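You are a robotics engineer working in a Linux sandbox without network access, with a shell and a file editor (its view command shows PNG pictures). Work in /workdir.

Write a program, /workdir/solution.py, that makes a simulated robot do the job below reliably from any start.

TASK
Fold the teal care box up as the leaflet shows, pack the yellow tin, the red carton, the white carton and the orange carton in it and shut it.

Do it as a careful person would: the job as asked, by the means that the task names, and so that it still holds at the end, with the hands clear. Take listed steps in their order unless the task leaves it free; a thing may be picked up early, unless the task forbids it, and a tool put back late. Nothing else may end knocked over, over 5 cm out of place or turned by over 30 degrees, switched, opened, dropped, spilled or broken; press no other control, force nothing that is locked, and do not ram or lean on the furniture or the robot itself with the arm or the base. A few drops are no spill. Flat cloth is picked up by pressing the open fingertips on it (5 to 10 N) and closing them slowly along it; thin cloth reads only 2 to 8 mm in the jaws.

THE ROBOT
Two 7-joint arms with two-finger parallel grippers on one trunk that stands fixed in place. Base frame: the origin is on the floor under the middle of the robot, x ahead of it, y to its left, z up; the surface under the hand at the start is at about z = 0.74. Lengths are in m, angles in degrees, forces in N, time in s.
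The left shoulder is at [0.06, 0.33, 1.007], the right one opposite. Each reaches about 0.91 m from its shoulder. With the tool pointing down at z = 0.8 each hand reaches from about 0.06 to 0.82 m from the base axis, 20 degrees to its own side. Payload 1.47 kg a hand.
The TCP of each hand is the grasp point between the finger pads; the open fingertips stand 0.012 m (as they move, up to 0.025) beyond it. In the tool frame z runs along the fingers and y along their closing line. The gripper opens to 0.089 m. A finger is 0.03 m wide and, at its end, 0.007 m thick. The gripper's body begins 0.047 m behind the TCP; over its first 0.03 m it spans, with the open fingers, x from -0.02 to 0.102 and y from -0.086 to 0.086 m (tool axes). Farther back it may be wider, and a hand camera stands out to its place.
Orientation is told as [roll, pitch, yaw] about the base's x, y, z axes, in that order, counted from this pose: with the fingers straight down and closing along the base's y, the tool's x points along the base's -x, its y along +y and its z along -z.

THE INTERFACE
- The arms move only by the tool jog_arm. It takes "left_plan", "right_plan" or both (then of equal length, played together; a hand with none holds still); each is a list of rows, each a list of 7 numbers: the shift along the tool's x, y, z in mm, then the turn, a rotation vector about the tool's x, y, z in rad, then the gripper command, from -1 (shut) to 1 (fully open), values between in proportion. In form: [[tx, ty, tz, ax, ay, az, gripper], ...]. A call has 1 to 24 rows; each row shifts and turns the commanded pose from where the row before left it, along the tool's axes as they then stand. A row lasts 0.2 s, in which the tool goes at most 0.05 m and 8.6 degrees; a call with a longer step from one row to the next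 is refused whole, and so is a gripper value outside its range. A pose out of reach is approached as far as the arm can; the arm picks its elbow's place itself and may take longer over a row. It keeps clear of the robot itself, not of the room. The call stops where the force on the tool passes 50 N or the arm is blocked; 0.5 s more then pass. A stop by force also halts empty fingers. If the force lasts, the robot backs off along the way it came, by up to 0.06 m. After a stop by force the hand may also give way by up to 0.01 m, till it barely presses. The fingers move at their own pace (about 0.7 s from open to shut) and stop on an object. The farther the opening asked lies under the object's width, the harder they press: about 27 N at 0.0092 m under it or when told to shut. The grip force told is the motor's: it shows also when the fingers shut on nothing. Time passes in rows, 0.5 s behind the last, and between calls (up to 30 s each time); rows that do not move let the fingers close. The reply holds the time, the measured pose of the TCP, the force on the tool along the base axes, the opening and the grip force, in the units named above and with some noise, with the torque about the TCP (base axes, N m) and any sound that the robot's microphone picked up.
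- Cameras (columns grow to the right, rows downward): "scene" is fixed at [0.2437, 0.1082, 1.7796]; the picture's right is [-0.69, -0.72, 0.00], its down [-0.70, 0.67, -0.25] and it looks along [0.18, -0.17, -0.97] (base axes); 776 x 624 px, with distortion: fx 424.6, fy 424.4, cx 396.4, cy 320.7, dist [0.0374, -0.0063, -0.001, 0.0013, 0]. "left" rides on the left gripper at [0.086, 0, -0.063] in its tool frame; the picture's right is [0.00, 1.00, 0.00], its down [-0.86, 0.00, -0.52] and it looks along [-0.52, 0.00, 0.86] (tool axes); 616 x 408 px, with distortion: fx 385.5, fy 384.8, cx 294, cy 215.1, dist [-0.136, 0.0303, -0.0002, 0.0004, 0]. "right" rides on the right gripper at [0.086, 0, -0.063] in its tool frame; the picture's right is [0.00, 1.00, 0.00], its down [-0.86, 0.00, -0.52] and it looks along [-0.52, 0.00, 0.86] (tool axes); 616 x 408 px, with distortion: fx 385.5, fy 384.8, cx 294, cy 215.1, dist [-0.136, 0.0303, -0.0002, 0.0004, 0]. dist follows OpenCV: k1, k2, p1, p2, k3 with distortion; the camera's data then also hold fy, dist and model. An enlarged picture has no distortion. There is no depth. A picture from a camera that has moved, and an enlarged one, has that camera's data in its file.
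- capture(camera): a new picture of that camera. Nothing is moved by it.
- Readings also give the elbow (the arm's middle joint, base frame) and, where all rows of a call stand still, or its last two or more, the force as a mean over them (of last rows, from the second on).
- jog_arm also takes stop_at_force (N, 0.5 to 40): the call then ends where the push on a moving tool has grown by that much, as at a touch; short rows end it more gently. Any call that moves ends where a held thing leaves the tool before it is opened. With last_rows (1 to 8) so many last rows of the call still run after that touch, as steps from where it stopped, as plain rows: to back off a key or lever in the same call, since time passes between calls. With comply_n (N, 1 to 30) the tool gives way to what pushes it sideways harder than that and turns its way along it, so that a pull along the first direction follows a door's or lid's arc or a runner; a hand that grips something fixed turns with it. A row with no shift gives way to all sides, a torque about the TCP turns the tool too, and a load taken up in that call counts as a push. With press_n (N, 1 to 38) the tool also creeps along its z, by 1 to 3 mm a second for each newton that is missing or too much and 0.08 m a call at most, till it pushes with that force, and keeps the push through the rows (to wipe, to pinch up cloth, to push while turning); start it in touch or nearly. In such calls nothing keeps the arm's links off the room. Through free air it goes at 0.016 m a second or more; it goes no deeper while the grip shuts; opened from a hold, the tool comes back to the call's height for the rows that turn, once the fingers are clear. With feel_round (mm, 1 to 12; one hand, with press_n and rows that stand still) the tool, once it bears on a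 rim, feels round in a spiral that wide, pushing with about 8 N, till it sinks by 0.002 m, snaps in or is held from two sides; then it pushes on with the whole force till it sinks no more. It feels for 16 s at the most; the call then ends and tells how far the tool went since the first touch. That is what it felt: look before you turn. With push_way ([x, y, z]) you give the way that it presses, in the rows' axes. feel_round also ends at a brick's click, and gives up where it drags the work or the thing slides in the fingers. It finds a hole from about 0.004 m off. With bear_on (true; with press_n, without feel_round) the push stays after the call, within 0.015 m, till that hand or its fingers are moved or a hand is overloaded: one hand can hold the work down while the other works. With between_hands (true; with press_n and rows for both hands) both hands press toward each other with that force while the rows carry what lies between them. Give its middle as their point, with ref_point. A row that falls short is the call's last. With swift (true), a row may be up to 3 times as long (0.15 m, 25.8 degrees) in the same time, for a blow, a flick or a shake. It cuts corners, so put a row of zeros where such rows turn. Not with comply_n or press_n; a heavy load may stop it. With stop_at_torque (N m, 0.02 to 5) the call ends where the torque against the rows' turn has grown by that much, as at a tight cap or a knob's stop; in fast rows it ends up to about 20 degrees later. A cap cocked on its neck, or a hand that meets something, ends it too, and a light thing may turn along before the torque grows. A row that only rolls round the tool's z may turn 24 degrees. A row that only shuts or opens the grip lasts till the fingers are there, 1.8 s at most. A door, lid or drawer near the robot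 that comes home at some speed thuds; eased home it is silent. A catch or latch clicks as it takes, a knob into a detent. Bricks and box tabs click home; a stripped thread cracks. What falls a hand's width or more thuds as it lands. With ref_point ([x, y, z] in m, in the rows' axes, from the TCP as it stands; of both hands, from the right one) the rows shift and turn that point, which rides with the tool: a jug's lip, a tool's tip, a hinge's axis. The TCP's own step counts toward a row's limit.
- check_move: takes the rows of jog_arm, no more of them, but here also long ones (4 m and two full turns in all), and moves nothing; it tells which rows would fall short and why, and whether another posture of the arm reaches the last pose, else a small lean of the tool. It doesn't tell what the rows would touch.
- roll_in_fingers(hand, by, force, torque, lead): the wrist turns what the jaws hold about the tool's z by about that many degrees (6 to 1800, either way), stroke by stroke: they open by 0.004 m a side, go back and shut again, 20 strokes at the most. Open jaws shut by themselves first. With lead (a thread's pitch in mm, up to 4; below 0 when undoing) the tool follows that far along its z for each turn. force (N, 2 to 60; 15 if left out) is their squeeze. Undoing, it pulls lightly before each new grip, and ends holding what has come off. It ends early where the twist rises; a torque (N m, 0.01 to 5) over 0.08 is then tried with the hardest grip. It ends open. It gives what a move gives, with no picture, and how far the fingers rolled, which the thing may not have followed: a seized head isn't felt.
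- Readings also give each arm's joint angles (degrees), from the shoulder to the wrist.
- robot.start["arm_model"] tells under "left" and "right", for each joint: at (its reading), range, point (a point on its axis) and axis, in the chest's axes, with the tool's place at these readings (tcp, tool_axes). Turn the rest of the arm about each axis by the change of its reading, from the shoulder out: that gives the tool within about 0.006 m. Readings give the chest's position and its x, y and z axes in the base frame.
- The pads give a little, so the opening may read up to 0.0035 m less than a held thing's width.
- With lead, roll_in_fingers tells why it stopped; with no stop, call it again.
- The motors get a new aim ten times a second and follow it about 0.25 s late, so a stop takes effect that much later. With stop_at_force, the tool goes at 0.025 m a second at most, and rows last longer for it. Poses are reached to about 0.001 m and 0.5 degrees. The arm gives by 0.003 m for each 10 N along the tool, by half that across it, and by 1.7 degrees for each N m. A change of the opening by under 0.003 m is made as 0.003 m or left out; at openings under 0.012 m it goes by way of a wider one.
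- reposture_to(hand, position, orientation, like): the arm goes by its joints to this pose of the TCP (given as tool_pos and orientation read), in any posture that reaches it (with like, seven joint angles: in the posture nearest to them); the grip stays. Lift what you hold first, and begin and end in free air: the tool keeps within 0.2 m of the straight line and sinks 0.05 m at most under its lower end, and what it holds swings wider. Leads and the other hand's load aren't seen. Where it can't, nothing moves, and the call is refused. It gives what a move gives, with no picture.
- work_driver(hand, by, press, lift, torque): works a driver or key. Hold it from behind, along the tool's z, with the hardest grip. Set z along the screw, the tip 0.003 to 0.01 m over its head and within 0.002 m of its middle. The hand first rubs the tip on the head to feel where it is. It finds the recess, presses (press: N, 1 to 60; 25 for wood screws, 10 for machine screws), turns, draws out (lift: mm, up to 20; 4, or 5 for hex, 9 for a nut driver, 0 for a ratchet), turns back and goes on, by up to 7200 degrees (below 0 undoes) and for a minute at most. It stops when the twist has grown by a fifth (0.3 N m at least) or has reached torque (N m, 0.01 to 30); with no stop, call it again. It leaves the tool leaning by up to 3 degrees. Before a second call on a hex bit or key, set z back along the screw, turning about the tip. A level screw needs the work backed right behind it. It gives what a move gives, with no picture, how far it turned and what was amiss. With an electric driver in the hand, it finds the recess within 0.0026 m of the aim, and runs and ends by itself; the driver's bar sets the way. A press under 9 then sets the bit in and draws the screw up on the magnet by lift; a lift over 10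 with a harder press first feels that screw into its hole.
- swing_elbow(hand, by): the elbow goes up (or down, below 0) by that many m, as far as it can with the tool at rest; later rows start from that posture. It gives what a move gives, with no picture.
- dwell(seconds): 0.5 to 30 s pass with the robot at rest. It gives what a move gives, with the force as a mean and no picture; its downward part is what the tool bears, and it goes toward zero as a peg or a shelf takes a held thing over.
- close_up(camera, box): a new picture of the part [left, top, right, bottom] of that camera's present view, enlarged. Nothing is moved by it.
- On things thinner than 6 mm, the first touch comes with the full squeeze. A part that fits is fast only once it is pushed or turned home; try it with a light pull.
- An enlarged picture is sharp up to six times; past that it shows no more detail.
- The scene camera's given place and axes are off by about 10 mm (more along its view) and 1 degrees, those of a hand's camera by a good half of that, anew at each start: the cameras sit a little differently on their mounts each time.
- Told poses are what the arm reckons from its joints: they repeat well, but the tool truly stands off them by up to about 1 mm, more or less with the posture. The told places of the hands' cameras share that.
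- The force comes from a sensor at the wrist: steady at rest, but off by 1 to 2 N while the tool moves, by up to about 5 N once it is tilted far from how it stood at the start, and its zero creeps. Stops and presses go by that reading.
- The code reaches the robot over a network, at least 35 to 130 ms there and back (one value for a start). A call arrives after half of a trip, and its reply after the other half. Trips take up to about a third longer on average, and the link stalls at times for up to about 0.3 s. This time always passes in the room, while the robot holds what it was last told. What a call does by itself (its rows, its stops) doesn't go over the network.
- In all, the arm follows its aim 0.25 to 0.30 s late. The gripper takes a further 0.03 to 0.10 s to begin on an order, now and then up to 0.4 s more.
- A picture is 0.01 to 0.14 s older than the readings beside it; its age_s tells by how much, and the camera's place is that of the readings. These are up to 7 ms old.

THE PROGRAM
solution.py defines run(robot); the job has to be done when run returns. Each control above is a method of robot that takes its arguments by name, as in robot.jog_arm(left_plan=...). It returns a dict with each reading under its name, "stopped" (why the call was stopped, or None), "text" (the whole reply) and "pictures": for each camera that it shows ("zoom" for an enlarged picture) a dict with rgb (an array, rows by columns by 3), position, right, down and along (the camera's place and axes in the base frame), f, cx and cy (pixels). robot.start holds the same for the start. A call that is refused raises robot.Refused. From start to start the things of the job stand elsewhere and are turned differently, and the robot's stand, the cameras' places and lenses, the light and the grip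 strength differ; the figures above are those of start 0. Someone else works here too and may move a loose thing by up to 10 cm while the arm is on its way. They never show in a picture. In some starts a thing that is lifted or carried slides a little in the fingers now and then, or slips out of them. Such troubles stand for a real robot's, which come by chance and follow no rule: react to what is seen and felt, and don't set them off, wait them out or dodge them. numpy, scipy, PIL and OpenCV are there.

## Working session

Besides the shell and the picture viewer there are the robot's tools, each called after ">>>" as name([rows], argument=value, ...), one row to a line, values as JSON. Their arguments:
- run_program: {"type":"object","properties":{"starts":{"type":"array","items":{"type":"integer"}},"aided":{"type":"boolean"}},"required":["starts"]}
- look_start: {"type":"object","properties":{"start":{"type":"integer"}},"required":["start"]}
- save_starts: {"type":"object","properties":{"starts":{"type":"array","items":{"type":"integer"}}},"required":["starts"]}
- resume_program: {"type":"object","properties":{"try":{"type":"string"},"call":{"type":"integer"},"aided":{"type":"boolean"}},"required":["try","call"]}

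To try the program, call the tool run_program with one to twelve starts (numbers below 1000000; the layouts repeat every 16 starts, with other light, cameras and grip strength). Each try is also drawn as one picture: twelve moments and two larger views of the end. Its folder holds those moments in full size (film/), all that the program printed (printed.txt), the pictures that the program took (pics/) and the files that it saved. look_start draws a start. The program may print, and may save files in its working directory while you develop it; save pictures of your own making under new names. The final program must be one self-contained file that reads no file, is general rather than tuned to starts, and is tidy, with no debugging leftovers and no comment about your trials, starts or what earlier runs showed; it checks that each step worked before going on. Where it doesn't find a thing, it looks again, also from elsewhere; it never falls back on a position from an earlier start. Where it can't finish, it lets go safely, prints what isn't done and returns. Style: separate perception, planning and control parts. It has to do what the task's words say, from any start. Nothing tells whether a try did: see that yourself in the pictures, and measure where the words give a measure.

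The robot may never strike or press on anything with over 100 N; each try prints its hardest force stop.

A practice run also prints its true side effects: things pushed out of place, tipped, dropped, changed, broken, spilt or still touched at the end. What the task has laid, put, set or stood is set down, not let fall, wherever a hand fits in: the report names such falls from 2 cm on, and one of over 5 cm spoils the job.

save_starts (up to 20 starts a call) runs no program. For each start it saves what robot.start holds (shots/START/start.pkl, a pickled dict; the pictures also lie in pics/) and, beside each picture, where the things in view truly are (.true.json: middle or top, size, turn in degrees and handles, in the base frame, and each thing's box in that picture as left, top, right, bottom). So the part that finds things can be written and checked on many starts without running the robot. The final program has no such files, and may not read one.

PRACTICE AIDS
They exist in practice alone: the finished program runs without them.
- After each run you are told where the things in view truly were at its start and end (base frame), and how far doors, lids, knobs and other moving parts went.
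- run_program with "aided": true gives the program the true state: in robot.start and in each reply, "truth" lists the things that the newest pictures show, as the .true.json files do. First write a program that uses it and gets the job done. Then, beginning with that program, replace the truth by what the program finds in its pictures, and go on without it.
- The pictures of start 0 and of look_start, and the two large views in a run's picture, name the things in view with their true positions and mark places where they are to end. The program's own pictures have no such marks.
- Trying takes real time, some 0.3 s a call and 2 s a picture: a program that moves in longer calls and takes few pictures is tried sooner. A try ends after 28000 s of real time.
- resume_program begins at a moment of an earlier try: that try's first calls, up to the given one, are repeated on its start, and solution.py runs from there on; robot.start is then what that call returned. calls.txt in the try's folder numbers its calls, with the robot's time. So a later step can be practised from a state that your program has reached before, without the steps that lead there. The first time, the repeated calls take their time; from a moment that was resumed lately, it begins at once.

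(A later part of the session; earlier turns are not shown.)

```bash
cd /workdir; sed -n 520,1100p solution.py
```

```text
        jacobian = self.forward(self.inverse(pose, joints, 6)[0])[3]
        wrench = np.r_[pose.force, np.cross(pose.point - pose.position, pose.force)]
        give = jacobian @ (jacobian.T @ wrench / self.JOINT_STIFFNESS)
        give += np.r_[pose.axes @ (pose.force @ pose.axes * self.TOOL_GIVE), wrench[3:] * self.TOOL_TWIST]
        return Pose(pose.position + give[:3], Rotation.from_rotvec(give[3:]).as_matrix() @ pose.axes, pose.opening)


class Arms:
    """Moves both hands through poses in the base frame and keeps the newest readings."""

    HOME_JOINTS = vec(20, 10, 0, 95, 0, 70, 0)

    def __init__(self, robot):
        self.robot = robot
        self.state = dict(robot.start)
        self.chain = {hand: Kinematics(robot.start, hand) for hand in HANDS}
        self.aims = {hand: self.pose(hand) for hand in HANDS}
        self.loads = {}
        self.clicks = 0

    def call(self, name, **arguments):
        reply = getattr(self.robot, name)(**arguments)
        self.state.update(reply)
        self.clicks += str(reply.get("heard", "")).count("click")
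        return reply

    def pose(self, hand):
        axes = Rotation.from_euler("xyz", self.state[hand + "_orientation"], degrees=True).as_matrix() @ TOOL_DOWN
        return Pose(np.array(self.state[hand + "_tool_pos"]), axes, self.opening(hand))

    def opening(self, hand):
        return float(np.clip(self.state[hand + "_gripper_width"] * 1000, 0, FULL_OPEN))

    def force(self, hand):
        """The force on the tool."""
        return np.array(self.state[hand + "_ft_force"])

    def joints(self, hand):
        return np.radians(self.state[hand + "_joint angles"])

    def reaches(self, hand, pose, spare=0.01):
        """Tells if the arm gets to a pose with some length to spare."""
        chain = self.chain[hand]
        further = pose._replace(position=pose.position + unit(pose.position - chain.points[1]) * spare)
        return chain.inverse(further, np.radians(self.HOME_JOINTS), 80)[1] < 1e-3

    def within_reach(self, hand, pose):
        """The pose, or the same a little higher and leaning away from the shoulder as far as it takes to get there."""
        axis = np.cross(pose.position - self.chain[hand].points[1], UP)
        leaned = (Pose(pose.position + UP * lean / 1500, turn(axis, lean) @ pose.axes, pose.opening)
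                  for lean in (0, 6, 12, 18))
        return next((other for other in leaned if self.reaches(hand, other)), pose)

    def reposture(self, hand, pose):
        """Goes to a pose in free air, into the elbow-up posture that leaves the wrist most room to turn."""
        found = [self.chain[hand].inverse(pose, np.radians(self.HOME_JOINTS + vec(0, 0, 0, 0, 0, 0, roll)), 60, False)
                 for roll in (-110, 0, 110)]
        like = min(found, key=lambda f: 1000 * f[1] + np.abs(f[0][[4, 6]]).sum())[0]
        angles = Rotation.from_matrix(pose.axes @ TOOL_DOWN).as_euler("xyz", degrees=True)
        self.call("reposture_to", hand=hand, position=pose.position.tolist(), orientation=angles.tolist(),
                  like=np.degrees(like).tolist())
        self.aims[hand] = pose._replace(opening=self.aims[hand].opening, force=None)

    def follow(self, paths, step=45.0, rest=0, rows=24, carrying=False, **options):
        """Plays lists of poses, one list for each hand named, at most `step` mm a row and so many rows a call.

        Tells if it ended early, by a touch that was asked for or because the thing carried left the fingers.
        Card that springs out from between the fingers stops a call too; then the path is taken up again. So it is,
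        once and gently, after a jolt.
        """
        plans, stops, jolts = self._rows(paths, step / 1000, rest), 0, 0
        self.loads.update(dict.fromkeys(paths))
        while any(plans.values()):
            part = {hand + "_plan": self._relative(hand, plan[:rows]) for hand, plan in plans.items()}
            reply = self.call("jog_arm", **part, **options)
            why = reply["stopped"] or ""
            if any("out of reach" in key for key in reply):
                self._settle(paths)
                raise Trouble("a pose was out of the arm's reach")
            if not why:
                plans = {hand: plan[rows:] for hand, plan in plans.items()}
                continue
            self._settle(HANDS)
            emptied = "left the tool" in why
            touched = not emptied and "stop_at_force" in options
            stops, jolts = stops + 1, jolts + (not emptied and not touched)
            if stops > 8 or jolts > 1:
                raise Trouble("the arm met something: " + why)
            for hand, load in list(self.loads.items()):
                if load:
                    self.move(hand, load, step=8)
            if touched or emptied and carrying:
                return True
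            row = int(next(iter(re.findall(r"row (\d+)", why)), rows))
            plans = {hand: plan[min(row, len(plan) - 1):] for hand, plan in plans.items()}
            lead = self._rows({hand: plan[:1] for hand, plan in plans.items()}, min(step, 8) / 1000, 0)
            plans = {hand: lead[hand] + plan[1:] for hand, plan in plans.items()}
            rows = 2 if jolts else rows
        self.loads.update({hand: path[-1] for hand, path in paths.items() if path[-1].force is not None})
        return False

    def _settle(self, hands):
        """After a stop the robot takes the measured pose for the commanded one."""
        for hand in hands:
            self.aims[hand] = self.pose(hand)._replace(opening=self.aims[hand].opening)

    def move(self, hand, *poses, **options):
        return self.follow({hand: poses}, **options)

    def steer(self, hand, poses, most=0.01):
        """Goes through poses one by one, each time making up for what the arm gave under its load at the last."""
        for pose in poses:
            give = self.aims[hand].position - self.pose(hand).position
            give *= min(1.0, most / max(np.linalg.norm(give), 1e-9))
            self.move(hand, Pose(pose.position + give, pose.axes, pose.opening), step=10)

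    def feel(self, hand, pose, force=3.0, step=4.0):
        """Goes slowly towards a pose and tells if the hand touched something on the way."""
        return self.move(hand, pose, step=step, stop_at_force=force)

    def _rows(self, paths, step, rest):
        count = max(len(path) for path in paths.values())
        last = {hand: self.aims[hand] for hand in paths}
        plans = {hand: [] for hand in paths}
        for index in range(count):
            goals = {hand: self.chain[hand].aim(path[min(index, len(path) - 1)], self.joints(hand))
                     for hand, path in paths.items()}
            turns = {hand: rotvec(last[hand].axes.T @ goals[hand].axes) for hand in paths}
            rows = int(np.ceil(max(1e-3, *(np.linalg.norm(goals[h].position - last[h].position) / step for h in paths),
                                   *(np.linalg.norm(t) / np.radians(8.4) for t in turns.values()))))
            for hand, goal in goals.items():
                begin = last[hand]
                plans[hand] += [Pose(begin.position + (goal.position - begin.position) * part,
                                     begin.axes @ Rotation.from_rotvec(turns[hand] * part).as_matrix(), goal.opening)
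                                for part in np.arange(1, rows + 1) / rows]
            last = goals
        return {hand: plan + plan[-1:] * rest for hand, plan in plans.items()}

    def _relative(self, hand, poses):
        rows = []
        for pose in poses:
            last = self.aims[hand]
            rows.append([*(last.axes.T @ (pose.position - last.position) * 1000).tolist(),
                         *rotvec(last.axes.T @ pose.axes).tolist(),
                         float(np.clip(2 * pose.opening / FULL_OPEN - 1, -1, 1))])
            self.aims[hand] = pose
        return rows


# ---------------------------------------------------------------------------------------------------------------
# Planning: paths of the fingers in the box's frame
# ---------------------------------------------------------------------------------------------------------------

class Fingers:
    """One way of holding the hand, and the fingertip that does the work.

    With `finger` (the side that it is on) the working point is the lower edge of that finger's pad; without, it is
    the middle between the tips.
    """

    HALF_WIDTH = 15.0
    PROFILE = [(0.0, 0.0), (4.0, 0.0), (7.0, 3.0), (13.0, 10.0)]   # (behind the pad, above the tip)

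    def __init__(self, along, camera_side, opening=0.0, finger=None):
        self.along, self.camera_side, self.opening, self.finger = along, camera_side, opening, finger
        wide, across, _ = tool_axes(along, camera_side).T
        backs = [across, -across] if finger is None else [across * np.sign(across @ finger)]
        self.offset = along * fingertip_reach(opening) + np.mean(backs, axis=0) * opening / 2
        self.corners = np.array([wide * w + back * b - along * h for w in (-self.HALF_WIDTH, self.HALF_WIDTH)
                                 for back in backs for b, h in self.PROFILE])

    def opened(self, opening):
        return Fingers(self.along, self.camera_side, opening, self.finger)

    def extent(self, way):
        """How far the fingertip stands out from its working point in a direction."""
        return (self.corners @ way).max()

    def at(self, box, point, force=None):
        return Pose(box.world(point - self.offset), tool_axes(box.axes @ self.along, box.axes @ self.camera_side),
                    self.opening, None if force is None else box.axes @ force, box.world(point))

    def point(self, box, pose):
        return box.local(pose.position) + self.offset


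class Fold:
    """A panel on its crease: `out` is the way that it lies unfolded, `up` the way that it stands at 90 degrees."""

    def __init__(self, crease, out, up, width, moment):
        self.crease, self.out, self.up, self.width = crease, out, up, width
        self.moment = moment   # N mm: what the crease resists with

    def radial(self, angle):
        return self.out * cosd(angle) + self.up * sind(angle)

    def onwards(self, angle):
        return self.radial(angle + 90)

    def over(self, angle, radius, height):
        """A point so far from the crease and so high over the middle of the card, on its inner side."""
        return self.crease + self.radial(angle) * radius + self.onwards(angle) * height

    def edge(self, angle, length):
        """Points along the middle of the free edge."""
        along = np.outer(np.linspace(-length / 2, length / 2, 15), np.cross(self.out, self.up))
        return self.crease + self.radial(angle) * self.width + along

    def outside(self, gap, height):
        """A point beyond the free edge of the panel as it lies flat, at a height over the table."""
        return self.crease + self.out * (self.width + gap) + UP * (height - HALF_CARD)

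    def contact(self, fingers, angle, overlap):
        """Where the fingertip is when it reaches that far past the free edge and just touches the panel."""
        onwards = self.onwards(angle)
        if fingers.along @ onwards < 0 and fingers.along @ self.out < 0 and angle < 90:
            side = unit(self.onwards(0) - fingers.along * (fingers.along @ self.onwards(0)))
            edge = self.crease + self.radial(angle) * self.width - onwards * HALF_CARD
            return edge + fingers.along * overlap - side * fingers.extent(side)
        return self.face(fingers, angle, self.width - overlap)

    def face(self, fingers, angle, radius):
        """Where the fingertip is when it touches the panel's outer face."""
        onwards = self.onwards(angle)
        return self.crease + self.radial(angle) * radius - onwards * (HALF_CARD + fingers.extent(onwards))

    def push(self, angle, radius):
        return self.onwards(angle) * self.moment / radius

    def prising(self, box, fingers, contact, angle, grips):
        """From a touch on the flat panel's edge: press on that edge, and take it up along its arc by friction.

        `grips` are the pushes on the edge at first and at last.
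        """
        hinge = contact - self.out * self.width
        return [fingers.at(box, hinge + self.radial(a) * self.width,
                           self.push(a, self.width) * min(1.0, a / 20) - self.radial(a) * np.interp(a, [15, 45], grips))
                for a in np.linspace(0, angle, 9)]

    def folding(self, box, fingers, first, last, overlap, grip=0.0):
        """Takes the panel along its arc, the fingertip first under its edge and then on its outer face."""
        return [fingers.at(box, self.contact(fingers, a, overlap),
                           self.push(a, self.width - overlap) * min(1.0, (a - first) / 25)
                           - self.radial(a) * grip * max(0.0, 1 - a / 60))
                for a in arc(first, last)]


def arc(first, last, step=9.0):
    return np.linspace(first, last, int(np.ceil(abs(last - first) / step)) + 1)


def flat_fold(x, y, out, width, moment=190.0):
    return Fold(vec(x, y, HALF_CARD), out, UP, width, moment)


BACK_AND_LID = flat_fold(0, END_CREASE, Y, WALL_HEIGHT + LID_LENGTH)   # while their crease is still straight


def outer_pad(fold, camera_side, lean=3.5):
    """The open gripper with its outer finger's pad towards a panel's edge; the lean keeps the other finger clear."""
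    return Fingers(leaning(fold.out, lean), camera_side, FULL_OPEN, fold.out)


# ---------------------------------------------------------------------------------------------------------------
# Planning: views, grasps and places
# ---------------------------------------------------------------------------------------------------------------

CAMERA_OFFSET, CAMERA_TILT = vec(0.086, 0, -0.063), 31.2
LIFT, OVER_WALL = 25.0, 64.0   # how high (mm) an item is carried over the table and over the tray's wall


def gaze(eye, way, camera_side):
    """The pose that puts the hand's camera at `eye`, looking that way."""
    axes = tool_axes(way, camera_side) @ turn(Y, CAMERA_TILT)
    return Pose(eye - axes @ CAMERA_OFFSET, axes, FULL_OPEN)


def overhead(point, height=0.36):
    """A view down on a point of the table, which lies high enough in the picture to be clear of the fingers."""
    eye = vec(np.clip(point[0], 0.4, 0.68), point[1], TABLE_LEVEL + height)
    return gaze(eye, vec(min(0.0, point[0] - eye[0]) - 0.025, 0, -height), X)


def survey_views(hand):
    """Views of a hand's half of the table. The first four differ enough in direction to calibrate the camera."""
    out = OUTWARDS[hand]
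    return [gaze(X * x + out * y + UP * z, leaning(side, back), side) for x, y, z, side, back in (
        (0.52, 0.36, 1.22, X, 0), (0.6, 0.17, 1.13, X, 31), (0.5, 0.28, 1.13, out, 21), (0.57, 0.4, 1.19, out, 0),
        (0.66, 0.2, 1.24, X, 0), (0.42, 0.18, 1.22, X, 0), (0.5, 0.55, 1.22, X, 0))]


def work_place(table, blank):
    """Where the box is folded: square to the table's edge, its near side and wing sticking out over it."""
    x = min(table.edge + 0.118, 0.565)
    return BoxFrame((x, -np.interp(x, [0.37, 0.45], [0.05, 0.095]) * blank.side), 0 if blank.side > 0 else 180)


def same_place(first, second, slack):
    """Tells if two frames of the box agree at its floor and at its lid, within so many mm in x and in y."""
    points = np.array([Y * -30, Y * 200])
    return (np.abs(first.local(second.world(points)) - points)[:, :2] < slack).all()


def between(first, last, part):
    return BoxFrame(first.origin + (last.origin - first.origin) * part, first.yaw + wrap(last.yaw - first.yaw) * part)


def in_the_way(points, blank, target, margin=0.0):
    """Tells for points on the table if a thing there would hinder the dragging or the folding."""
    def inside(box, low, high):
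        local = box.local(points)[:, :2]
        return ((local + margin > low) & (local - margin < high)).all(axis=1)

    swept = [inside(between(blank, target, part), (-195, -235), (195, 372)) for part in np.linspace(0, 1, 6)]
    return inside(target, (-400, -280), (245, 405)) | np.any(swept, axis=0)


def parking_spot(table, hand, near, others, blank, target):
    """The nearest spot on a hand's side where a thing is out of the way and easy to take again."""
    x, y = np.meshgrid(np.arange(0.3, 0.7, 0.01), np.arange(0.2, 0.66, 0.01))
    spots = np.outer(x, X) + np.outer(y, OUTWARDS[hand]) + UP * TABLE_LEVEL
    gaps = np.min([np.linalg.norm((spots - other)[:, :2], axis=1) for other in others], axis=0) * 1000
    lack = np.maximum(0, [115 - gaps, 80 - table.room(spots), 150 - table.clearance(spots)]).sum(axis=0)
    cost = np.linalg.norm(spots - near, axis=1) * 1000 + 30 * lack
    cost[in_the_way(spots, blank, target, 25) | (table.room(spots) < 50) | (gaps < 85)] = np.inf
    if np.isinf(cost.min()):
        raise Trouble("found no room on the table to put a thing aside")
    return spots[np.argmin(cost)]


class Grasp:
    """A way to take an item: the fingers, across its width or its length, and the turn of the hand from the item's."""

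    TIP_HEIGHT, SQUEEZE = 6.0, 12.0
    # Points on the outside of the hand: (towards the camera, along the closing line, above the fingertips).
    HULL = np.array([(110, -25, 60), (110, 25, 60), (110, 0, 110), (-30, 0, 60), (-50, 0, 150), (60, -45, 60),
                     (60, 45, 60), (-20, -80, 62), (20, -80, 62), (-20, 80, 62), (20, 80, 62), (0, -55, 150),
                     (0, 55, 150)], float)

    def __init__(self, item, twist, lean, play):
        self.item, self.twist, self.lean = item, twist, lean
        self.lengthwise = twist % 180 == 90 and item.length > item.width
        self.width = item.length if self.lengthwise else item.width
        self.opening = min(FULL_OPEN, self.width + play)

    @property
    def plain(self):
        """Tells if the hand fits into the tray with this grasp."""
        return self.lean in (0, -12) and not self.lengthwise

    def pose(self, place, rise=0.0, opening=None):
        """The hand's pose with the item at a place, or so many mm over it. Unless opened, the fingers squeeze."""
        side = turn(UP, place.yaw + self.twist) @ X
        fingers = Fingers(leaning(side, self.lean), side, self.width)
        point = GROUND.local(place.origin) + UP * (self.TIP_HEIGHT + fingers.extent(-UP) + rise)
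        return fingers.at(GROUND, point)._replace(opening=self.width - self.SQUEEZE if opening is None else opening)

    def outside(self, place):
        """Points on the open fingers and on the hand's body, in the base frame."""
        pose = self.pose(place)
        fingers = [(x, y * (self.opening / 2 + back), 0) for x in (-15, 0, 15) for y in (-1, 1) for back in (0, 13)]
        points = (np.r_[fingers, self.HULL] * vec(1, 1, -1) + UP * fingertip_reach(self.width)) / 1000
        return pose.position + points @ pose.axes.T


def grasps(item, place, hand, crowding):
    """The ways to take an item, the best first. `crowding` tells how badly points on the hand are placed."""
    easiest = np.degrees(np.arctan2(OUTWARDS[hand][1], 2.0))
    rated = []
    for twist in range(0, 360, 90 if item.length > item.width else 30):
        strain = abs(wrap(place.yaw + twist - easiest))
        for lean, play in product((0, 12, -12, 24, -24) * int(strain < 105), (26, 10)):
            grasp = Grasp(item, twist, lean, play)
            cost = strain / 90 + abs(lean) / 6 + 3 * grasp.lengthwise + 20 / play + crowding(grasp.outside(place))
            rated.append((cost, grasp))
    return [grasp for _, grasp in sorted(rated, key=lambda entry: entry[0])]


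def slot(item, column, row):
    """An item's place on the tray's floor (box's frame), with room for a finger on either side of it."""
    offset = 36.0 if item is TIN else min(33.0, 52 - item.width / 2)
    return vec(column * 45.0, 1.65 + row * offset, 2 * HALF_CARD)


def in_tray(points):
    """Tells for points in the box's frame if they are within the tray's walls."""
    return (np.abs(points[..., 0]) < 98) & (np.abs(points[..., 1] - 1.65) < 73)


def way_in(start):
    """Points (box's frame, height of the item's underside) that lead low round the raised lid and up to the tray,
    and points that lead from there over its wall."""
    if in_tray(start):
        return [vec(start[0], start[1], OVER_WALL)], []
    if start[1] > 0:
        behind = [vec(x, max(start[1], 390), LIFT) for x in (start[0], 155) if start[0] < 125 and start[1] > 230]
        return behind + [vec(155, 230, LIFT)], [vec(155, 130, LIFT), vec(150, 75, OVER_WALL)]
    x = np.clip(start[0], -60, 160)
    return [vec(x, -150, LIFT)], [vec(x, -140, OVER_WALL)]


# ---------------------------------------------------------------------------------------------------------------
# The job: moves and looks that all of its steps use
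# ---------------------------------------------------------------------------------------------------------------

class Worker:
    """The arms and eyes, and what is known of the table, the box and the items."""

    def __init__(self, robot):
        self.arms = Arms(robot)
        self.eyes = Eyes(self.arms)
        self.table = self.box = self.anchor = None
        self.places, self.left_items, self.fallen = {}, [], set()
        self.formed = False

    @property
    def lid_hand(self):
        return "left" if self.box.side > 0 else "right"

    @property
    def front_hand(self):
        return "right" if self.box.side > 0 else "left"

    def other(self, hand):
        return HANDS[1 - HANDS.index(hand)]

    def own_side(self, hand):
        return Y if hand == self.lid_hand else -Y

    def tip_height(self, pose):
        """The height (mm) of the lower fingertip over the table."""
        return (GROUND.local(pose.position)[2] + pose.axes[2, 2] * fingertip_reach(pose.opening)
                - abs(pose.axes[2, 1]) * pose.opening / 2)

    def raised(self, pose, height):
        """The pose, unloaded, with the fingertips at least at that height."""
        rise = max(0.0, height - self.tip_height(pose))
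        return Pose(pose.position + UP * rise / 1000, pose.axes, pose.opening)

    def leaving(self, hand, height):
        """Takes the load off the hand, and only then lifts it."""
        here, path = self.arms.aims[hand], []
        if self.arms.loads.get(hand):
            here = self.arms.pose(hand)._replace(opening=here.opening)
            path = [here, here, self.raised(here, self.tip_height(here) + 4)]
        return path + [self.raised(here, height)] * 2 * int(self.tip_height(here) < height - 5)

    def route(self, hand, pose, height=75.0):
        """Up, across and down to a pose."""
        over = [self.raised(pose, height)] if self.tip_height(pose) < height - 5 else []
        return self.leaving(hand, height) + over + [pose]

    def travel(self, hand, pose, height=75.0):
        return self.arms.move(hand, *self.route(hand, pose, height))

    def untwist(self, hand):
        """Brings back an elbow that has wandered sideways; close to the body the tool would otherwise run jerkily."""
        if abs(np.degrees(self.arms.joints(hand)[2])) > 30:
            pose = self.raised(self.arms.aims[hand], 125)
            self.arms.move(hand, pose)
            self.arms.reposture(hand, pose)

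    def release(self, hand, opening, height):
        """Opens the fingers where they are and lifts them."""
        here = self.arms.pose(hand)._replace(opening=opening)
        self.arms.move(hand, here, rest=1)
        self.arms.move(hand, self.raised(here, height))

    def let_go(self, hand):
        """Sets down what the hand holds, and lifts it clear."""
        here = self.arms.pose(hand)
        if here.opening > max(25.0, self.arms.aims[hand].opening + 5):
            self.arms.feel(hand, Pose(here.position - UP * (self.tip_height(here) - 4) / 1000, here.axes, 0.0), 4, 5)
        self.release(hand, min(FULL_OPEN, here.opening + 10), 260)

    def tip(self, hand, fingers):
        return fingers.point(self.box, self.arms.pose(hand))

    def resistance(self, hand, way):
        """How hard the hand pushes in a direction of the box's frame."""
        return -self.arms.force(hand) @ self.box.axes @ way

    def holder(self, hand, lean=22.0, camera_side=X):
        return Fingers(leaning(self.own_side(hand), lean), camera_side)

    def hold(self, hand, x, y, press, lean=22.0, camera_side=X, height=75.0):
        """Holds the card down on the table, leaning to the hand's own side to leave room for the other."""
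        fingers = self.holder(hand, lean, camera_side)
        spot = vec(x, y, 2 * HALF_CARD + fingers.extent(-UP) - 0.6)
        self.travel(hand, fingers.at(self.box, spot + UP * 4), height)
        self.arms.move(hand, fingers.at(self.box, spot), fingers.at(self.box, spot, -UP * press), step=6)
        if self.resistance(hand, -UP) < press / 2:
            raise Trouble("found nothing to hold down")
        self.anchor = hand, self.arms.pose(hand).position

    def track(self):
        """The hand that holds the card goes along where the card slides, and so tells how far that was."""
        hand, before = self.anchor
        self.anchor = hand, self.arms.pose(hand).position
        self.box = BoxFrame(self.box.origin + 1.25 * (self.anchor[1] - before), self.box.yaw)

    def look(self, views, height=130.0):
        """Takes the hands named to their views and gives their pictures."""
        self.arms.follow({hand: self.route(hand, pose, height) for hand, pose in views.items()}, rest=1)
        for hand in views:
            self.untwist(hand)
        return self.eyes.take(views)

    def above(self, y, height=0.32):
        return overhead(self.box.world(Y * y), height)

    def watch(self, hand):
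        """A view of the box from a hand's own side, clear of the other hand's work."""
        eye = vec(0, 330, 370) if hand == self.lid_hand else vec(0, -290, 340)
        return gaze(self.box.world(eye), self.box.axes @ (UP * 25 - eye), OUTWARDS[hand])

    def park(self, hand):
        """Takes a hand out of the other's way."""
        pose = self.watch(hand) if self.formed else survey_views(hand)[0]
        if np.linalg.norm(pose.position - self.arms.aims[hand].position) > 0.02:
            self.travel(hand, pose, 190)

    def find_box(self, shape, views, height=130.0):
        """Finds the box anew from these views, or failing that from higher up and to either side."""
        for shift in (vec(0, 0, 0), vec(0.05, 0, 0.1), vec(-0.05, 0, 0.12)):
            moved = {hand: pose._replace(position=pose.position + shift) for hand, pose in views.items()}
            pictures = self.look(moved, height)
            if self.spot_box(shape, pictures):
                return pictures
        raise Trouble("lost sight of the box")

    def spot_box(self, shape, pictures):
        place = locate(pictures, shape, self.box, turn_range=90)
        if place:
            self.box = BoxFrame(*place)
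            if self.anchor:
                self.anchor = self.anchor[0], self.arms.pose(self.anchor[0]).position
        return place is not None

    def tray_moved(self, hand):
        """Has a parked hand look if the tray is still in its place. From there only a clear move can be told."""
        before = self.box
        self.find_box(TRAY, {hand: self.watch(hand)}, 190)
        if same_place(before, self.box, 10):
            self.box = before
        return self.box is not before

    def short_of(self, pictures, fold, angle, length=90.0):
        """Tells if a panel, seen from its inner side, still reaches out to where its edge would be at that angle."""
        return card_shows(pictures, self.box.world(fold.edge(angle, length)))


# ---------------------------------------------------------------------------------------------------------------
# The job: folding
# ---------------------------------------------------------------------------------------------------------------

class Folder(Worker):
    def drag_spot(self, hand, fingers, target):
        """Where a hand presses to slide the blank: far out on its end, but over the table and within reach."""
        for y in (305, 260, 220, 180) if hand == self.lid_hand else (-165, -110, -55, -10):
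            for x in (0, -30, 30, -60, 60):
                spot = vec(x, y, 3.4)
                points = np.array([frame.world(spot) for frame in (self.box, target)])
                if ((points[:, 0] > self.table.edge + 0.04).all() and (self.table.clearance(points) > 150).all()
                        and self.arms.reaches(hand, fingers.at(self.box, spot))):
                    return spot
        raise Trouble("the blank is out of reach")

    def drag(self, target):
        """Slides the flat blank towards a place with a fingertip on each end. The tips slip, so they overshoot."""
        box, arms = self.box, self.arms
        fingers = {hand: self.holder(hand, 10) for hand in HANDS}
        spots = {hand: self.drag_spot(hand, fingers[hand], target) for hand in HANDS}
        arms.follow({hand: [fingers[hand].at(box, spots[hand] + UP * up) for up in (80, 4)] for hand in HANDS})
        arms.follow({hand: [fingers[hand].at(box, spots[hand], -UP * press) for press in (0, 14)]
                     for hand in HANDS}, step=6)
        frames = [between(box, target, part) for part in np.linspace(0, 1.1, 7)]
        paths = {hand: [] for hand in HANDS}
        for before, frame in zip(frames, frames[1:]):
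            for hand, spot in spots.items():
                step = spot - frame.local(before.world(spot))
```

```bash
cd /workdir; sed -n 1100,1420p solution.py
```

```text
                step = spot - frame.local(before.world(spot))
                way = step / max(np.linalg.norm(step), 0.7)
                paths[hand].append(fingers[hand].at(frame, spot + way * 2, -UP * 14 + way * 6))
        arms.follow(paths, step=8, rows=3)
        arms.follow({hand: self.leaving(hand, 60) for hand in HANDS})
        self.box = target

    def meet_edge(self, hand, fold, fingers, grip):
        """Slides the fingertip over the table up to a flat panel's edge and presses on it. Tells where that is."""
        box, arms = self.box, self.arms
        self.travel(hand, fingers.at(box, fold.outside(6, 4)))
        arms.move(hand, fingers.at(box, fold.outside(6, -0.5), -UP * 3), step=6)
        height = self.tip(hand, fingers)[2]
        for gap in (0, -3, -6, -9):
            arms.move(hand, fingers.at(box, fold.outside(gap, height), -UP * 2 - fold.out * grip), step=5)
            if self.resistance(hand, -fold.out) > grip / 2:
                return self.tip(hand, fingers)
        raise Trouble("did not meet the panel's edge")

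    def prise(self, hand, fold, fingers, angle, grips):
        """Lifts a panel that lies flat on the table far enough for it to keep a bend."""
        for _ in range(TRIES):
            contact = self.meet_edge(hand, fold, fingers, grips[0])
            self.arms.move(hand, *fold.prising(self.box, fingers, contact, angle, grips))
            if self.resistance(hand, -fold.out) > 2.0:
                return
            self.track()
        raise Trouble("the panel's edge kept slipping off the finger")

    def stand_up(self, hand, fold, camera_side):
        """Takes a flat panel a little past upright with the outer finger's pad."""
        box, arms = self.box, self.arms
        pad = outer_pad(fold, camera_side)
        if box.world(fold.outside(-14, 0))[0] < self.table.edge:
            scoop = outer_pad(fold, camera_side, 12)
            self.travel(hand, scoop.at(box, fold.outside(8, -8)))
            path = fold.folding(box, scoop, 0, 99, 12, 6)
        else:
            self.prise(hand, fold, pad, 45, (14, 11))
            path = [pad.at(box, fold.outside(6, 36)), pad.at(box, fold.outside(6, 4)),
                    *fold.folding(box, pad, 18, 99, 11, 6)]
        arms.move(hand, *path)
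        clear = fold.crease + fold.out * fold.width * 0.9 + UP * (fold.width + 8)
        arms.move(hand, pad.at(box, clear - UP * 14), pad.at(box, clear))
        self.track()

    def press_over(self, hand, fold, camera_side, last, press):
        """Presses a half-raised panel right over with shut fingers, so that it springs back to upright."""
        box, arms = self.box, self.arms
        fingers, radius = Fingers(-UP, camera_side), fold.width - 10
        self.untwist(hand)
        arms.move(hand, *[fingers.at(box, fold.outside(9, fold.width + 10))] * 3, fingers.at(box, fold.outside(9, 14)),
                  *[fingers.at(box, fold.face(fingers, angle, radius),
                               fold.onwards(angle) * np.interp(angle, [130, 152], [fold.moment / radius, press * 0.7]))
                    for angle in arc(55, last - 8, 12)])
        arms.move(hand, fingers.at(box, fold.face(fingers, last, radius), fold.onwards(last - 4) * press), step=4)
        arms.move(hand, *[fingers.at(box, fold.face(fingers, angle, radius + more))
                          for angle, more in ((last - 8, 0), (150, 0), (130, 2), (110, 4), (90, 7), (75, 24))])
        self.track()

    def fold_upright(self, hand, folds, camera_side, last, press, look):
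        """Folds a pair of flat panels up, till the pictures that `look` gives show them upright."""
        flat = low = folds
        for _ in range(TRIES):
            for fold in low:
                if fold in flat:
                    self.stand_up(hand, fold, camera_side)
                self.press_over(hand, fold, camera_side, last, press)
            pictures = look()
            flat, low = ([fold for fold in folds if self.short_of(pictures, fold, angle)] for angle in (45, 68))
            if not low:
                return
        raise Trouble("a panel would not stay upright")

    def fold_sides(self):
        hand = self.front_hand
        sides = [flat_fold(x * SIDE_CREASE, -10, x * X, SIDE_WIDTH) for x in (1, -1)]
        self.fold_upright(hand, sides, -Y, 167, 18, lambda: self.find_box(FLAT_ENDS, {hand: self.above(-110)}))

    def fold_ear(self, hand, x, y):
        """Sweeps an ear round with the inner finger; a back ear is also pinched flat against the side."""
        box, arms = self.box, self.arms
        fold = Fold(vec(x * SIDE_CREASE, y * EAR_CREASE, 20), y * Y, -x * X, 59, 60)
        along = leaning(y * Y, 28 if x > 0 < y else 12)

        def sweeping(angle, radius, outside):
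            outwards = np.interp(angle, [-45, 15, 45, 135], [3 if x > 0 else -10, 3, 3, 0])
            fingers = Fingers(turn(Y, x * outwards) @ along, y * Y, 0.0, -x * X)
            point = fold.face(fingers, angle, radius) + UP * np.interp(angle, [30, 90], [-7, 0])
            return fingers.opened(max(0.0, outside - x * point[0])).at(box, point)

        path = [sweeping(angle, np.interp(angle, [30, 90, 160], [54, 44, 33]), np.interp(angle, [130, 160], [120, 108]))
                for angle in arc(-62, 160 if y > 0 else 152, 15)]
        arms.move(hand, *self.route(hand, path[0], 80), *path[1:])
        if y < 0:
            arms.move(hand, *[sweeping(angle, 36, 120) for angle in (135, 115, 95, 75, 60)])
        else:
            fingers, middle = Fingers(along, y * Y), vec(x * 100, y * 46, 22)
            arms.move(hand, fingers.at(box, middle), rest=2)
            arms.move(hand, *[fingers.opened(34).at(box, middle)] * 3,
                      *[sweeping(angle, 30, 120) for angle in (135, 115, 95, 70)])
        self.track()

    def fold_ear_pair(self, hand, y):
        """Folds in the front or the back ears, till none is seen beside the wall that still lies flat."""
        sides = -1, 1
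        for _ in range(TRIES):
            for x in sides:
                self.fold_ear(hand, x, y)
            pictures = self.find_box(FLAT_ENDS, {hand: self.above(150 if y > 0 else -110)})
            beside = np.linspace((110, 110, 0), (110, 130, 0), 9)
            sides = [x for x in (-1, 1) if card_shows(pictures, self.box.world(beside * (x, y, 1)))]
            if not sides:
                return
        raise Trouble("an ear would not fold in")

    def fold_ears(self):
        front, lid = self.front_hand, self.lid_hand
        self.fold_ear_pair(front, -1)
        self.hold(front, 0, -38, 25, 25, -Y)
        self.find_box(FLAT_ENDS, {lid: self.above(150)})
        self.fold_ear_pair(lid, 1)
        self.hold(lid, 0, 55, 28, 28, Y, 80)
        self.find_box(FLAT_ENDS, {front: self.above(-110)})

    def crease_roll(self):
        """Bends the inner wall over while the front wall still lies on the table, which softens its creases."""
        box, arms, hand = self.box, self.arms, self.front_hand
        inner = flat_fold(0, -136, -Y, 52.7, 220)
        pad = outer_pad(inner, X)
        self.prise(hand, inner, pad, 58, (11, 4))
        arms.move(hand, pad.at(box, self.tip(hand, pad) - Y * 35), pad.at(box, inner.outside(8, 4)))
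        path = []
        for angle in arc(20, 132):
            fingers = Fingers(leaning(-Y, np.interp(angle, [60, 140], [3.5, -10])), X,
                              np.interp(angle, [60, 120], [FULL_OPEN, 50]), -Y)
            point = inner.contact(fingers, angle, np.interp(angle, [20, 90, 130], [15, 8, 11]))
            path.append(fingers.at(box, point, inner.push(angle, 45) * min(1.0, (angle - 20) / 25)
                                   - inner.radial(angle) * np.interp(angle, [20, 60], [4, 0])))
        arms.move(hand, *path)
        arms.move(hand, fingers.at(box, vec(0, -125, 45)), fingers.at(box, vec(0, -150, 55)),
                  pad.at(box, vec(0, -185, 55)))
        self.track()

    def raise_front(self):
        """Lifts the front wall with the outer finger's pad, from under the knee that the creased roll makes."""
        box, arms, hand = self.box, self.arms, self.front_hand
        wall = flat_fold(0, -END_CREASE, -Y, 57, 220)
        fingers = Fingers(leaning(-Y, 30), X, FULL_OPEN, -Y)
        arms.move(hand, fingers.at(box, vec(0, -185, 30)), fingers.at(box, vec(0, -160, 3)))
        arms.move(hand, fingers.at(box, vec(0, -149, 0.5)), fingers.at(box, vec(0, -137, 0.5), Y * 5), step=6)
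        path = [fingers.at(box, wall.contact(fingers, angle, np.interp(angle, [5, 60], [5, 15])),
                           wall.push(angle, 50) * min(1.0, angle / 25)
                           - wall.radial(angle) * np.interp(angle, [5, 50], [5, 0]))
                for angle in arc(10, 78)]
        arms.move(hand, *path)
        self.track()

    def roll_inner(self):
        """With one pad behind the front wall, the other finger rolls the inner wall down and pinches it home."""
        box, arms, hand = self.box, self.arms, self.front_hand

        def astride(lean, opening, y, z):
            return Fingers(leaning(-Y, lean), X, opening, -Y).at(box, vec(0, y, z))

        arms.steer(hand, [astride(*place) for place in (
            (57, 85, -86, 42), (57, 48, -86, 41), (45, 50, -86.5, 38), (36, 51, -87, 35), (29, 51, -87, 31),
            (22, 50, -86.5, 26), (14, 46, -85.5, 19), (5, 40, -85, 12), (-4, 33, -83, 9))], 0.005)
        self.track()
        box = self.box
        for _ in range(8):
            width = arms.opening(hand)
            arms.move(hand, astride(-6, width + 3, -82, 9), rest=1)
            arms.move(hand, astride(-6, max(10, width - 7), -79.5, 9)._replace(opening=0.0), rest=1)
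            for lean, y, z in ((-2, -82, 10), (2, -83.2, 11), (6, -83.2, 12), (10, -83.2, 13)):
                arms.move(hand, astride(lean, arms.opening(hand), y, z)._replace(opening=0.0), rest=1)
                if arms.opening(hand) < 12:
                    return
        raise Trouble("the inner wall stuck")

    def seat_tabs(self, clicks):
        """Pushes the pinched roll down and then presses on its top, till both tabs have clicked into their slots."""
        box, arms, hand = self.box, self.arms, self.front_hand
        fingers = Fingers(-UP, X)
        arms.move(hand, fingers.at(box, vec(0, -78.2, 6), -UP * 12), step=4, rest=1)
        here = self.tip(hand, fingers)
        arms.move(hand, fingers.at(box, here), fingers.opened(36).at(box, here), rest=2)
        arms.move(hand, fingers.opened(36).at(box, vec(0, -78.2, 68)), fingers.at(box, vec(0, -77, 68)), rest=2)
        for x in (0, 55, -55):
            self.travel(hand, fingers.at(box, vec(x, -77, 66)), 66)
            arms.move(hand, fingers.at(box, vec(x, -77, 54.5)), fingers.at(box, vec(x, -77, 54.2), -UP * 20),
                      step=4, rest=1)
            arms.move(hand, fingers.at(box, vec(x, -77, 75)))
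            if arms.clicks >= clicks + 2:
                break

    def fold_front(self):
        clicks = self.arms.clicks
        self.crease_roll()
        self.raise_front()
        self.roll_inner()
        self.seat_tabs(clicks)
        pictures = self.find_box(FLAT_LID, {self.lid_hand: self.above(200), self.front_hand: self.above(-110)})
        if self.arms.clicks == clicks or self.short_of(pictures, flat_fold(0, -END_CREASE, -Y, WALL_HEIGHT), 70):
            raise Trouble("the front wall's tabs did not catch")

    def raise_back(self):
        """Folds the back wall up by tipping the tray against it while the lid is held flat."""
        box, arms, hand = self.box, self.arms, self.front_hand
        self.hold(self.lid_hand, 0, 215, 28, 22, Y)
        tray, fingers = flat_fold(0, END_CREASE, -Y, 2 * END_CREASE + HALF_CARD), Fingers(leaning(-Y, 45), X)

        def pushing(angle, gap, force=0.0):
            way = tray.radial(angle)
            point = tray.over(angle, tray.width + gap + fingers.extent(-way), 36)
            return fingers.at(box, point, -way * force if force else None)

        self.travel(hand, pushing(0, 10))
        arms.move(hand, pushing(0, 0), pushing(0, 0, 8), step=6)
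        arms.move(hand, *[pushing(angle, 0, 8) for angle in arc(0, 88, 6)])
        if self.resistance(hand, -tray.radial(88)) < 2.0:
            raise Trouble("the tray slipped off the fingers")
        arms.move(hand, *[pushing(angle, 0, 4) for angle in arc(82, 45, 8)], pushing(35, 2), pushing(35, 20),
                  fingers.at(box, vec(0, -70, 190)), self.holder(hand, 28).at(box, vec(0, 70, 180)),
                  self.holder(hand, 28).at(box, vec(0, 145, 60)))
        self.track()
        self.hold(hand, 0, 158, 30, 28, X, 0)

    def fold_lid_edges(self):
        """Folds the wings upright. The flap stays half folded: its spring is what will keep the lid shut."""
        hand = self.lid_hand

        def look():
            pictures = self.look({hand: self.above(290)})
            self.spot_box(BARE_FLAP, pictures)
            return pictures

        self.find_box(FLAT_LID, {hand: self.above(290)})
        wings = [flat_fold(x * WING_CREASE, 212, x * X, WING_WIDTH, 170) for x in (1, -1)]
        self.fold_upright(hand, wings, Y, 173, 10, look)
        flap = flat_fold(0, FLAP_CREASE, Y, FLAP_WIDTH, 200)
        for _ in range(TRIES):
            self.stand_up(hand, flap, X)
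            if not self.short_of(self.look({hand: self.above(290)}), flap, 30):
                return
        raise Trouble("the lid's flap would not fold")

    def lower_tray(self):
        """Tips the tray back onto the table, one hand on its floor and the other letting the lid rise."""
        box, arms = self.box, self.arms
        self.hold(self.lid_hand, 0, 220, 8, 12, X)
        tray = flat_fold(0, END_CREASE, -Y, 2 * END_CREASE)
        pusher = self.holder(self.front_hand, 12)
        lowering = [pusher.at(box, tray.over(angle, 100, 5)) for angle in arc(48, 0, 6)]
        arms.move(self.front_hand, *self.leaving(self.front_hand, 100), lowering[0])
        rising = [Fingers(leaning(Y, 12 - angle), X).at(box, BACK_AND_LID.over(angle, 138, 4))
                  for angle in np.maximum(0, arc(-6, 42, 6))]
        arms.follow({self.front_hand: lowering, self.lid_hand: rising})
        arms.follow({self.front_hand: [self.raised(lowering[-1], 80)],
                     self.lid_hand: [Fingers(-UP, X).at(box, vec(0, 180, 175))]})
        self.anchor = None

    def hold_tray(self):
        """Holds the tray by the top of its front wall, and makes sure that it has not been moved meanwhile."""
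        hand, fingers = self.front_hand, self.holder(self.front_hand, 50)
        spot = vec(0, -70, 53.7 + fingers.extent(-UP))
        self.park(self.lid_hand)
        self.find_box(TRAY, {hand: self.above(-70, 0.34)}, 220)
        self.travel(hand, fingers.at(self.box, vec(0, -120, 110)), 110)
        self.arms.move(hand, fingers.at(self.box, spot + UP * 5))
        self.arms.move(hand, fingers.at(self.box, spot), fingers.at(self.box, spot, -UP * 15), step=6)
        if self.tray_moved(self.lid_hand) or self.resistance(hand, -UP) < 6:
            raise Trouble("missed the tray's front wall")

    def swing_lid(self, lid, pusher):
        """Takes the back wall upright and the lid over till it is nearly shut."""
        box, arms = self.box, self.arms
        arms.move(self.lid_hand, Fingers(leaning(Y, 20), X).at(box, vec(0, 345, 170)), pusher.at(box, vec(0, 345, 50)),
                  pusher.at(box, BACK_AND_LID.contact(pusher, 10, 15)))
        points = [BACK_AND_LID.contact(pusher, angle, 18) for angle in arc(12, 90, 8)]
        points += [lid.face(pusher, angle, np.interp(angle, [95, 130], [130, 90])) for angle in arc(95, 143, 8)]
        arms.move(self.lid_hand, *[pusher.at(box, point) for point in points])

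    def shut_lid(self):
        """One hand bends the flap in behind the front wall while the other backs the box and presses the lid home."""
        box, arms, front, back = self.box, self.arms, self.front_hand, self.lid_hand
        lid = Fold(vec(0, END_CREASE, 52.5), Y, UP, LID_LENGTH, 170)
        pusher, tucker, presser = self.holder(back, 45), self.holder(front, 52), self.holder(front, 35)

        def tucking(angle, bend, force=0.0):
            flap = Fold(lid.over(angle, LID_LENGTH, 0), lid.radial(angle), lid.onwards(angle), FLAP_WIDTH, 200)
            return tucker.at(box, flap.face(tucker, bend, 30), flap.onwards(bend) * force)

        def hook(lean, z, gap=0.0, force=0.0):
            return Fingers(leaning(Y, lean), X, 70, Y).at(box, vec(0, 83.1 + gap, z), -Y * force if force else None)

        self.swing_lid(lid, pusher)
        arms.move(front, *self.leaving(front, 62), tucker.at(box, vec(0, -125, 66)), tucker.at(box, vec(0, -125, 105)))
        arms.move(back, *[pusher.at(box, lid.face(pusher, angle, 90), lid.push(angle, 90))
                          for angle in arc(146, 154, 4)])
        arms.move(front, tucking(150, 35))
        arms.move(front, tucking(154, 45), tucking(157, 57, 1), step=5)
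        arms.move(back, pusher.at(box, lid.face(pusher, 150, 90)), pusher.at(box, vec(0, 45, 115)),
                  *[hook(32, 85, 10)] * 2, hook(32, 46, 10))
        arms.move(back, hook(32, 46), step=5)
        bends = arc(62, 100, 6)
        arms.follow({front: [tucking(157, bend, (bend - 50) / 10) for bend in bends],
                     back: [hook(32, 46, 0, (bend - 50) / 10) for bend in bends]}, step=8, rest=1)
        arms.follow({front: [tucking(angle, 100, 5) for angle in (160, 163, 166)],
                     back: [hook(lean, z, 0, 5) for lean, z in ((29, 44), (26, 42), (23, 39))]}, step=5)
        here = self.tip(front, tucker)
        arms.follow({front: [tucker.at(box, here - Y * 6)], back: [hook(21, 36, 0, 2)]}, step=3)
        arms.follow({front: [tucker.at(box, here - Y * 16)], back: [hook(20, 34)]}, step=3)
        arms.move(back, hook(18, 31), step=3)
        arms.move(front, tucker.at(box, vec(0, -90, 85)), presser.at(box, vec(0, -62, 80)))
        arms.move(front, presser.at(box, vec(0, -62, 57)), presser.at(box, vec(0, -62, 55), -UP * 10), step=6)
        arms.move(back, hook(18, 36, 6), hook(18, 120, 30))
        for z in (58, 62, 120):
            arms.move(front, presser.at(box, vec(0, -62, z)), step=12)
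```

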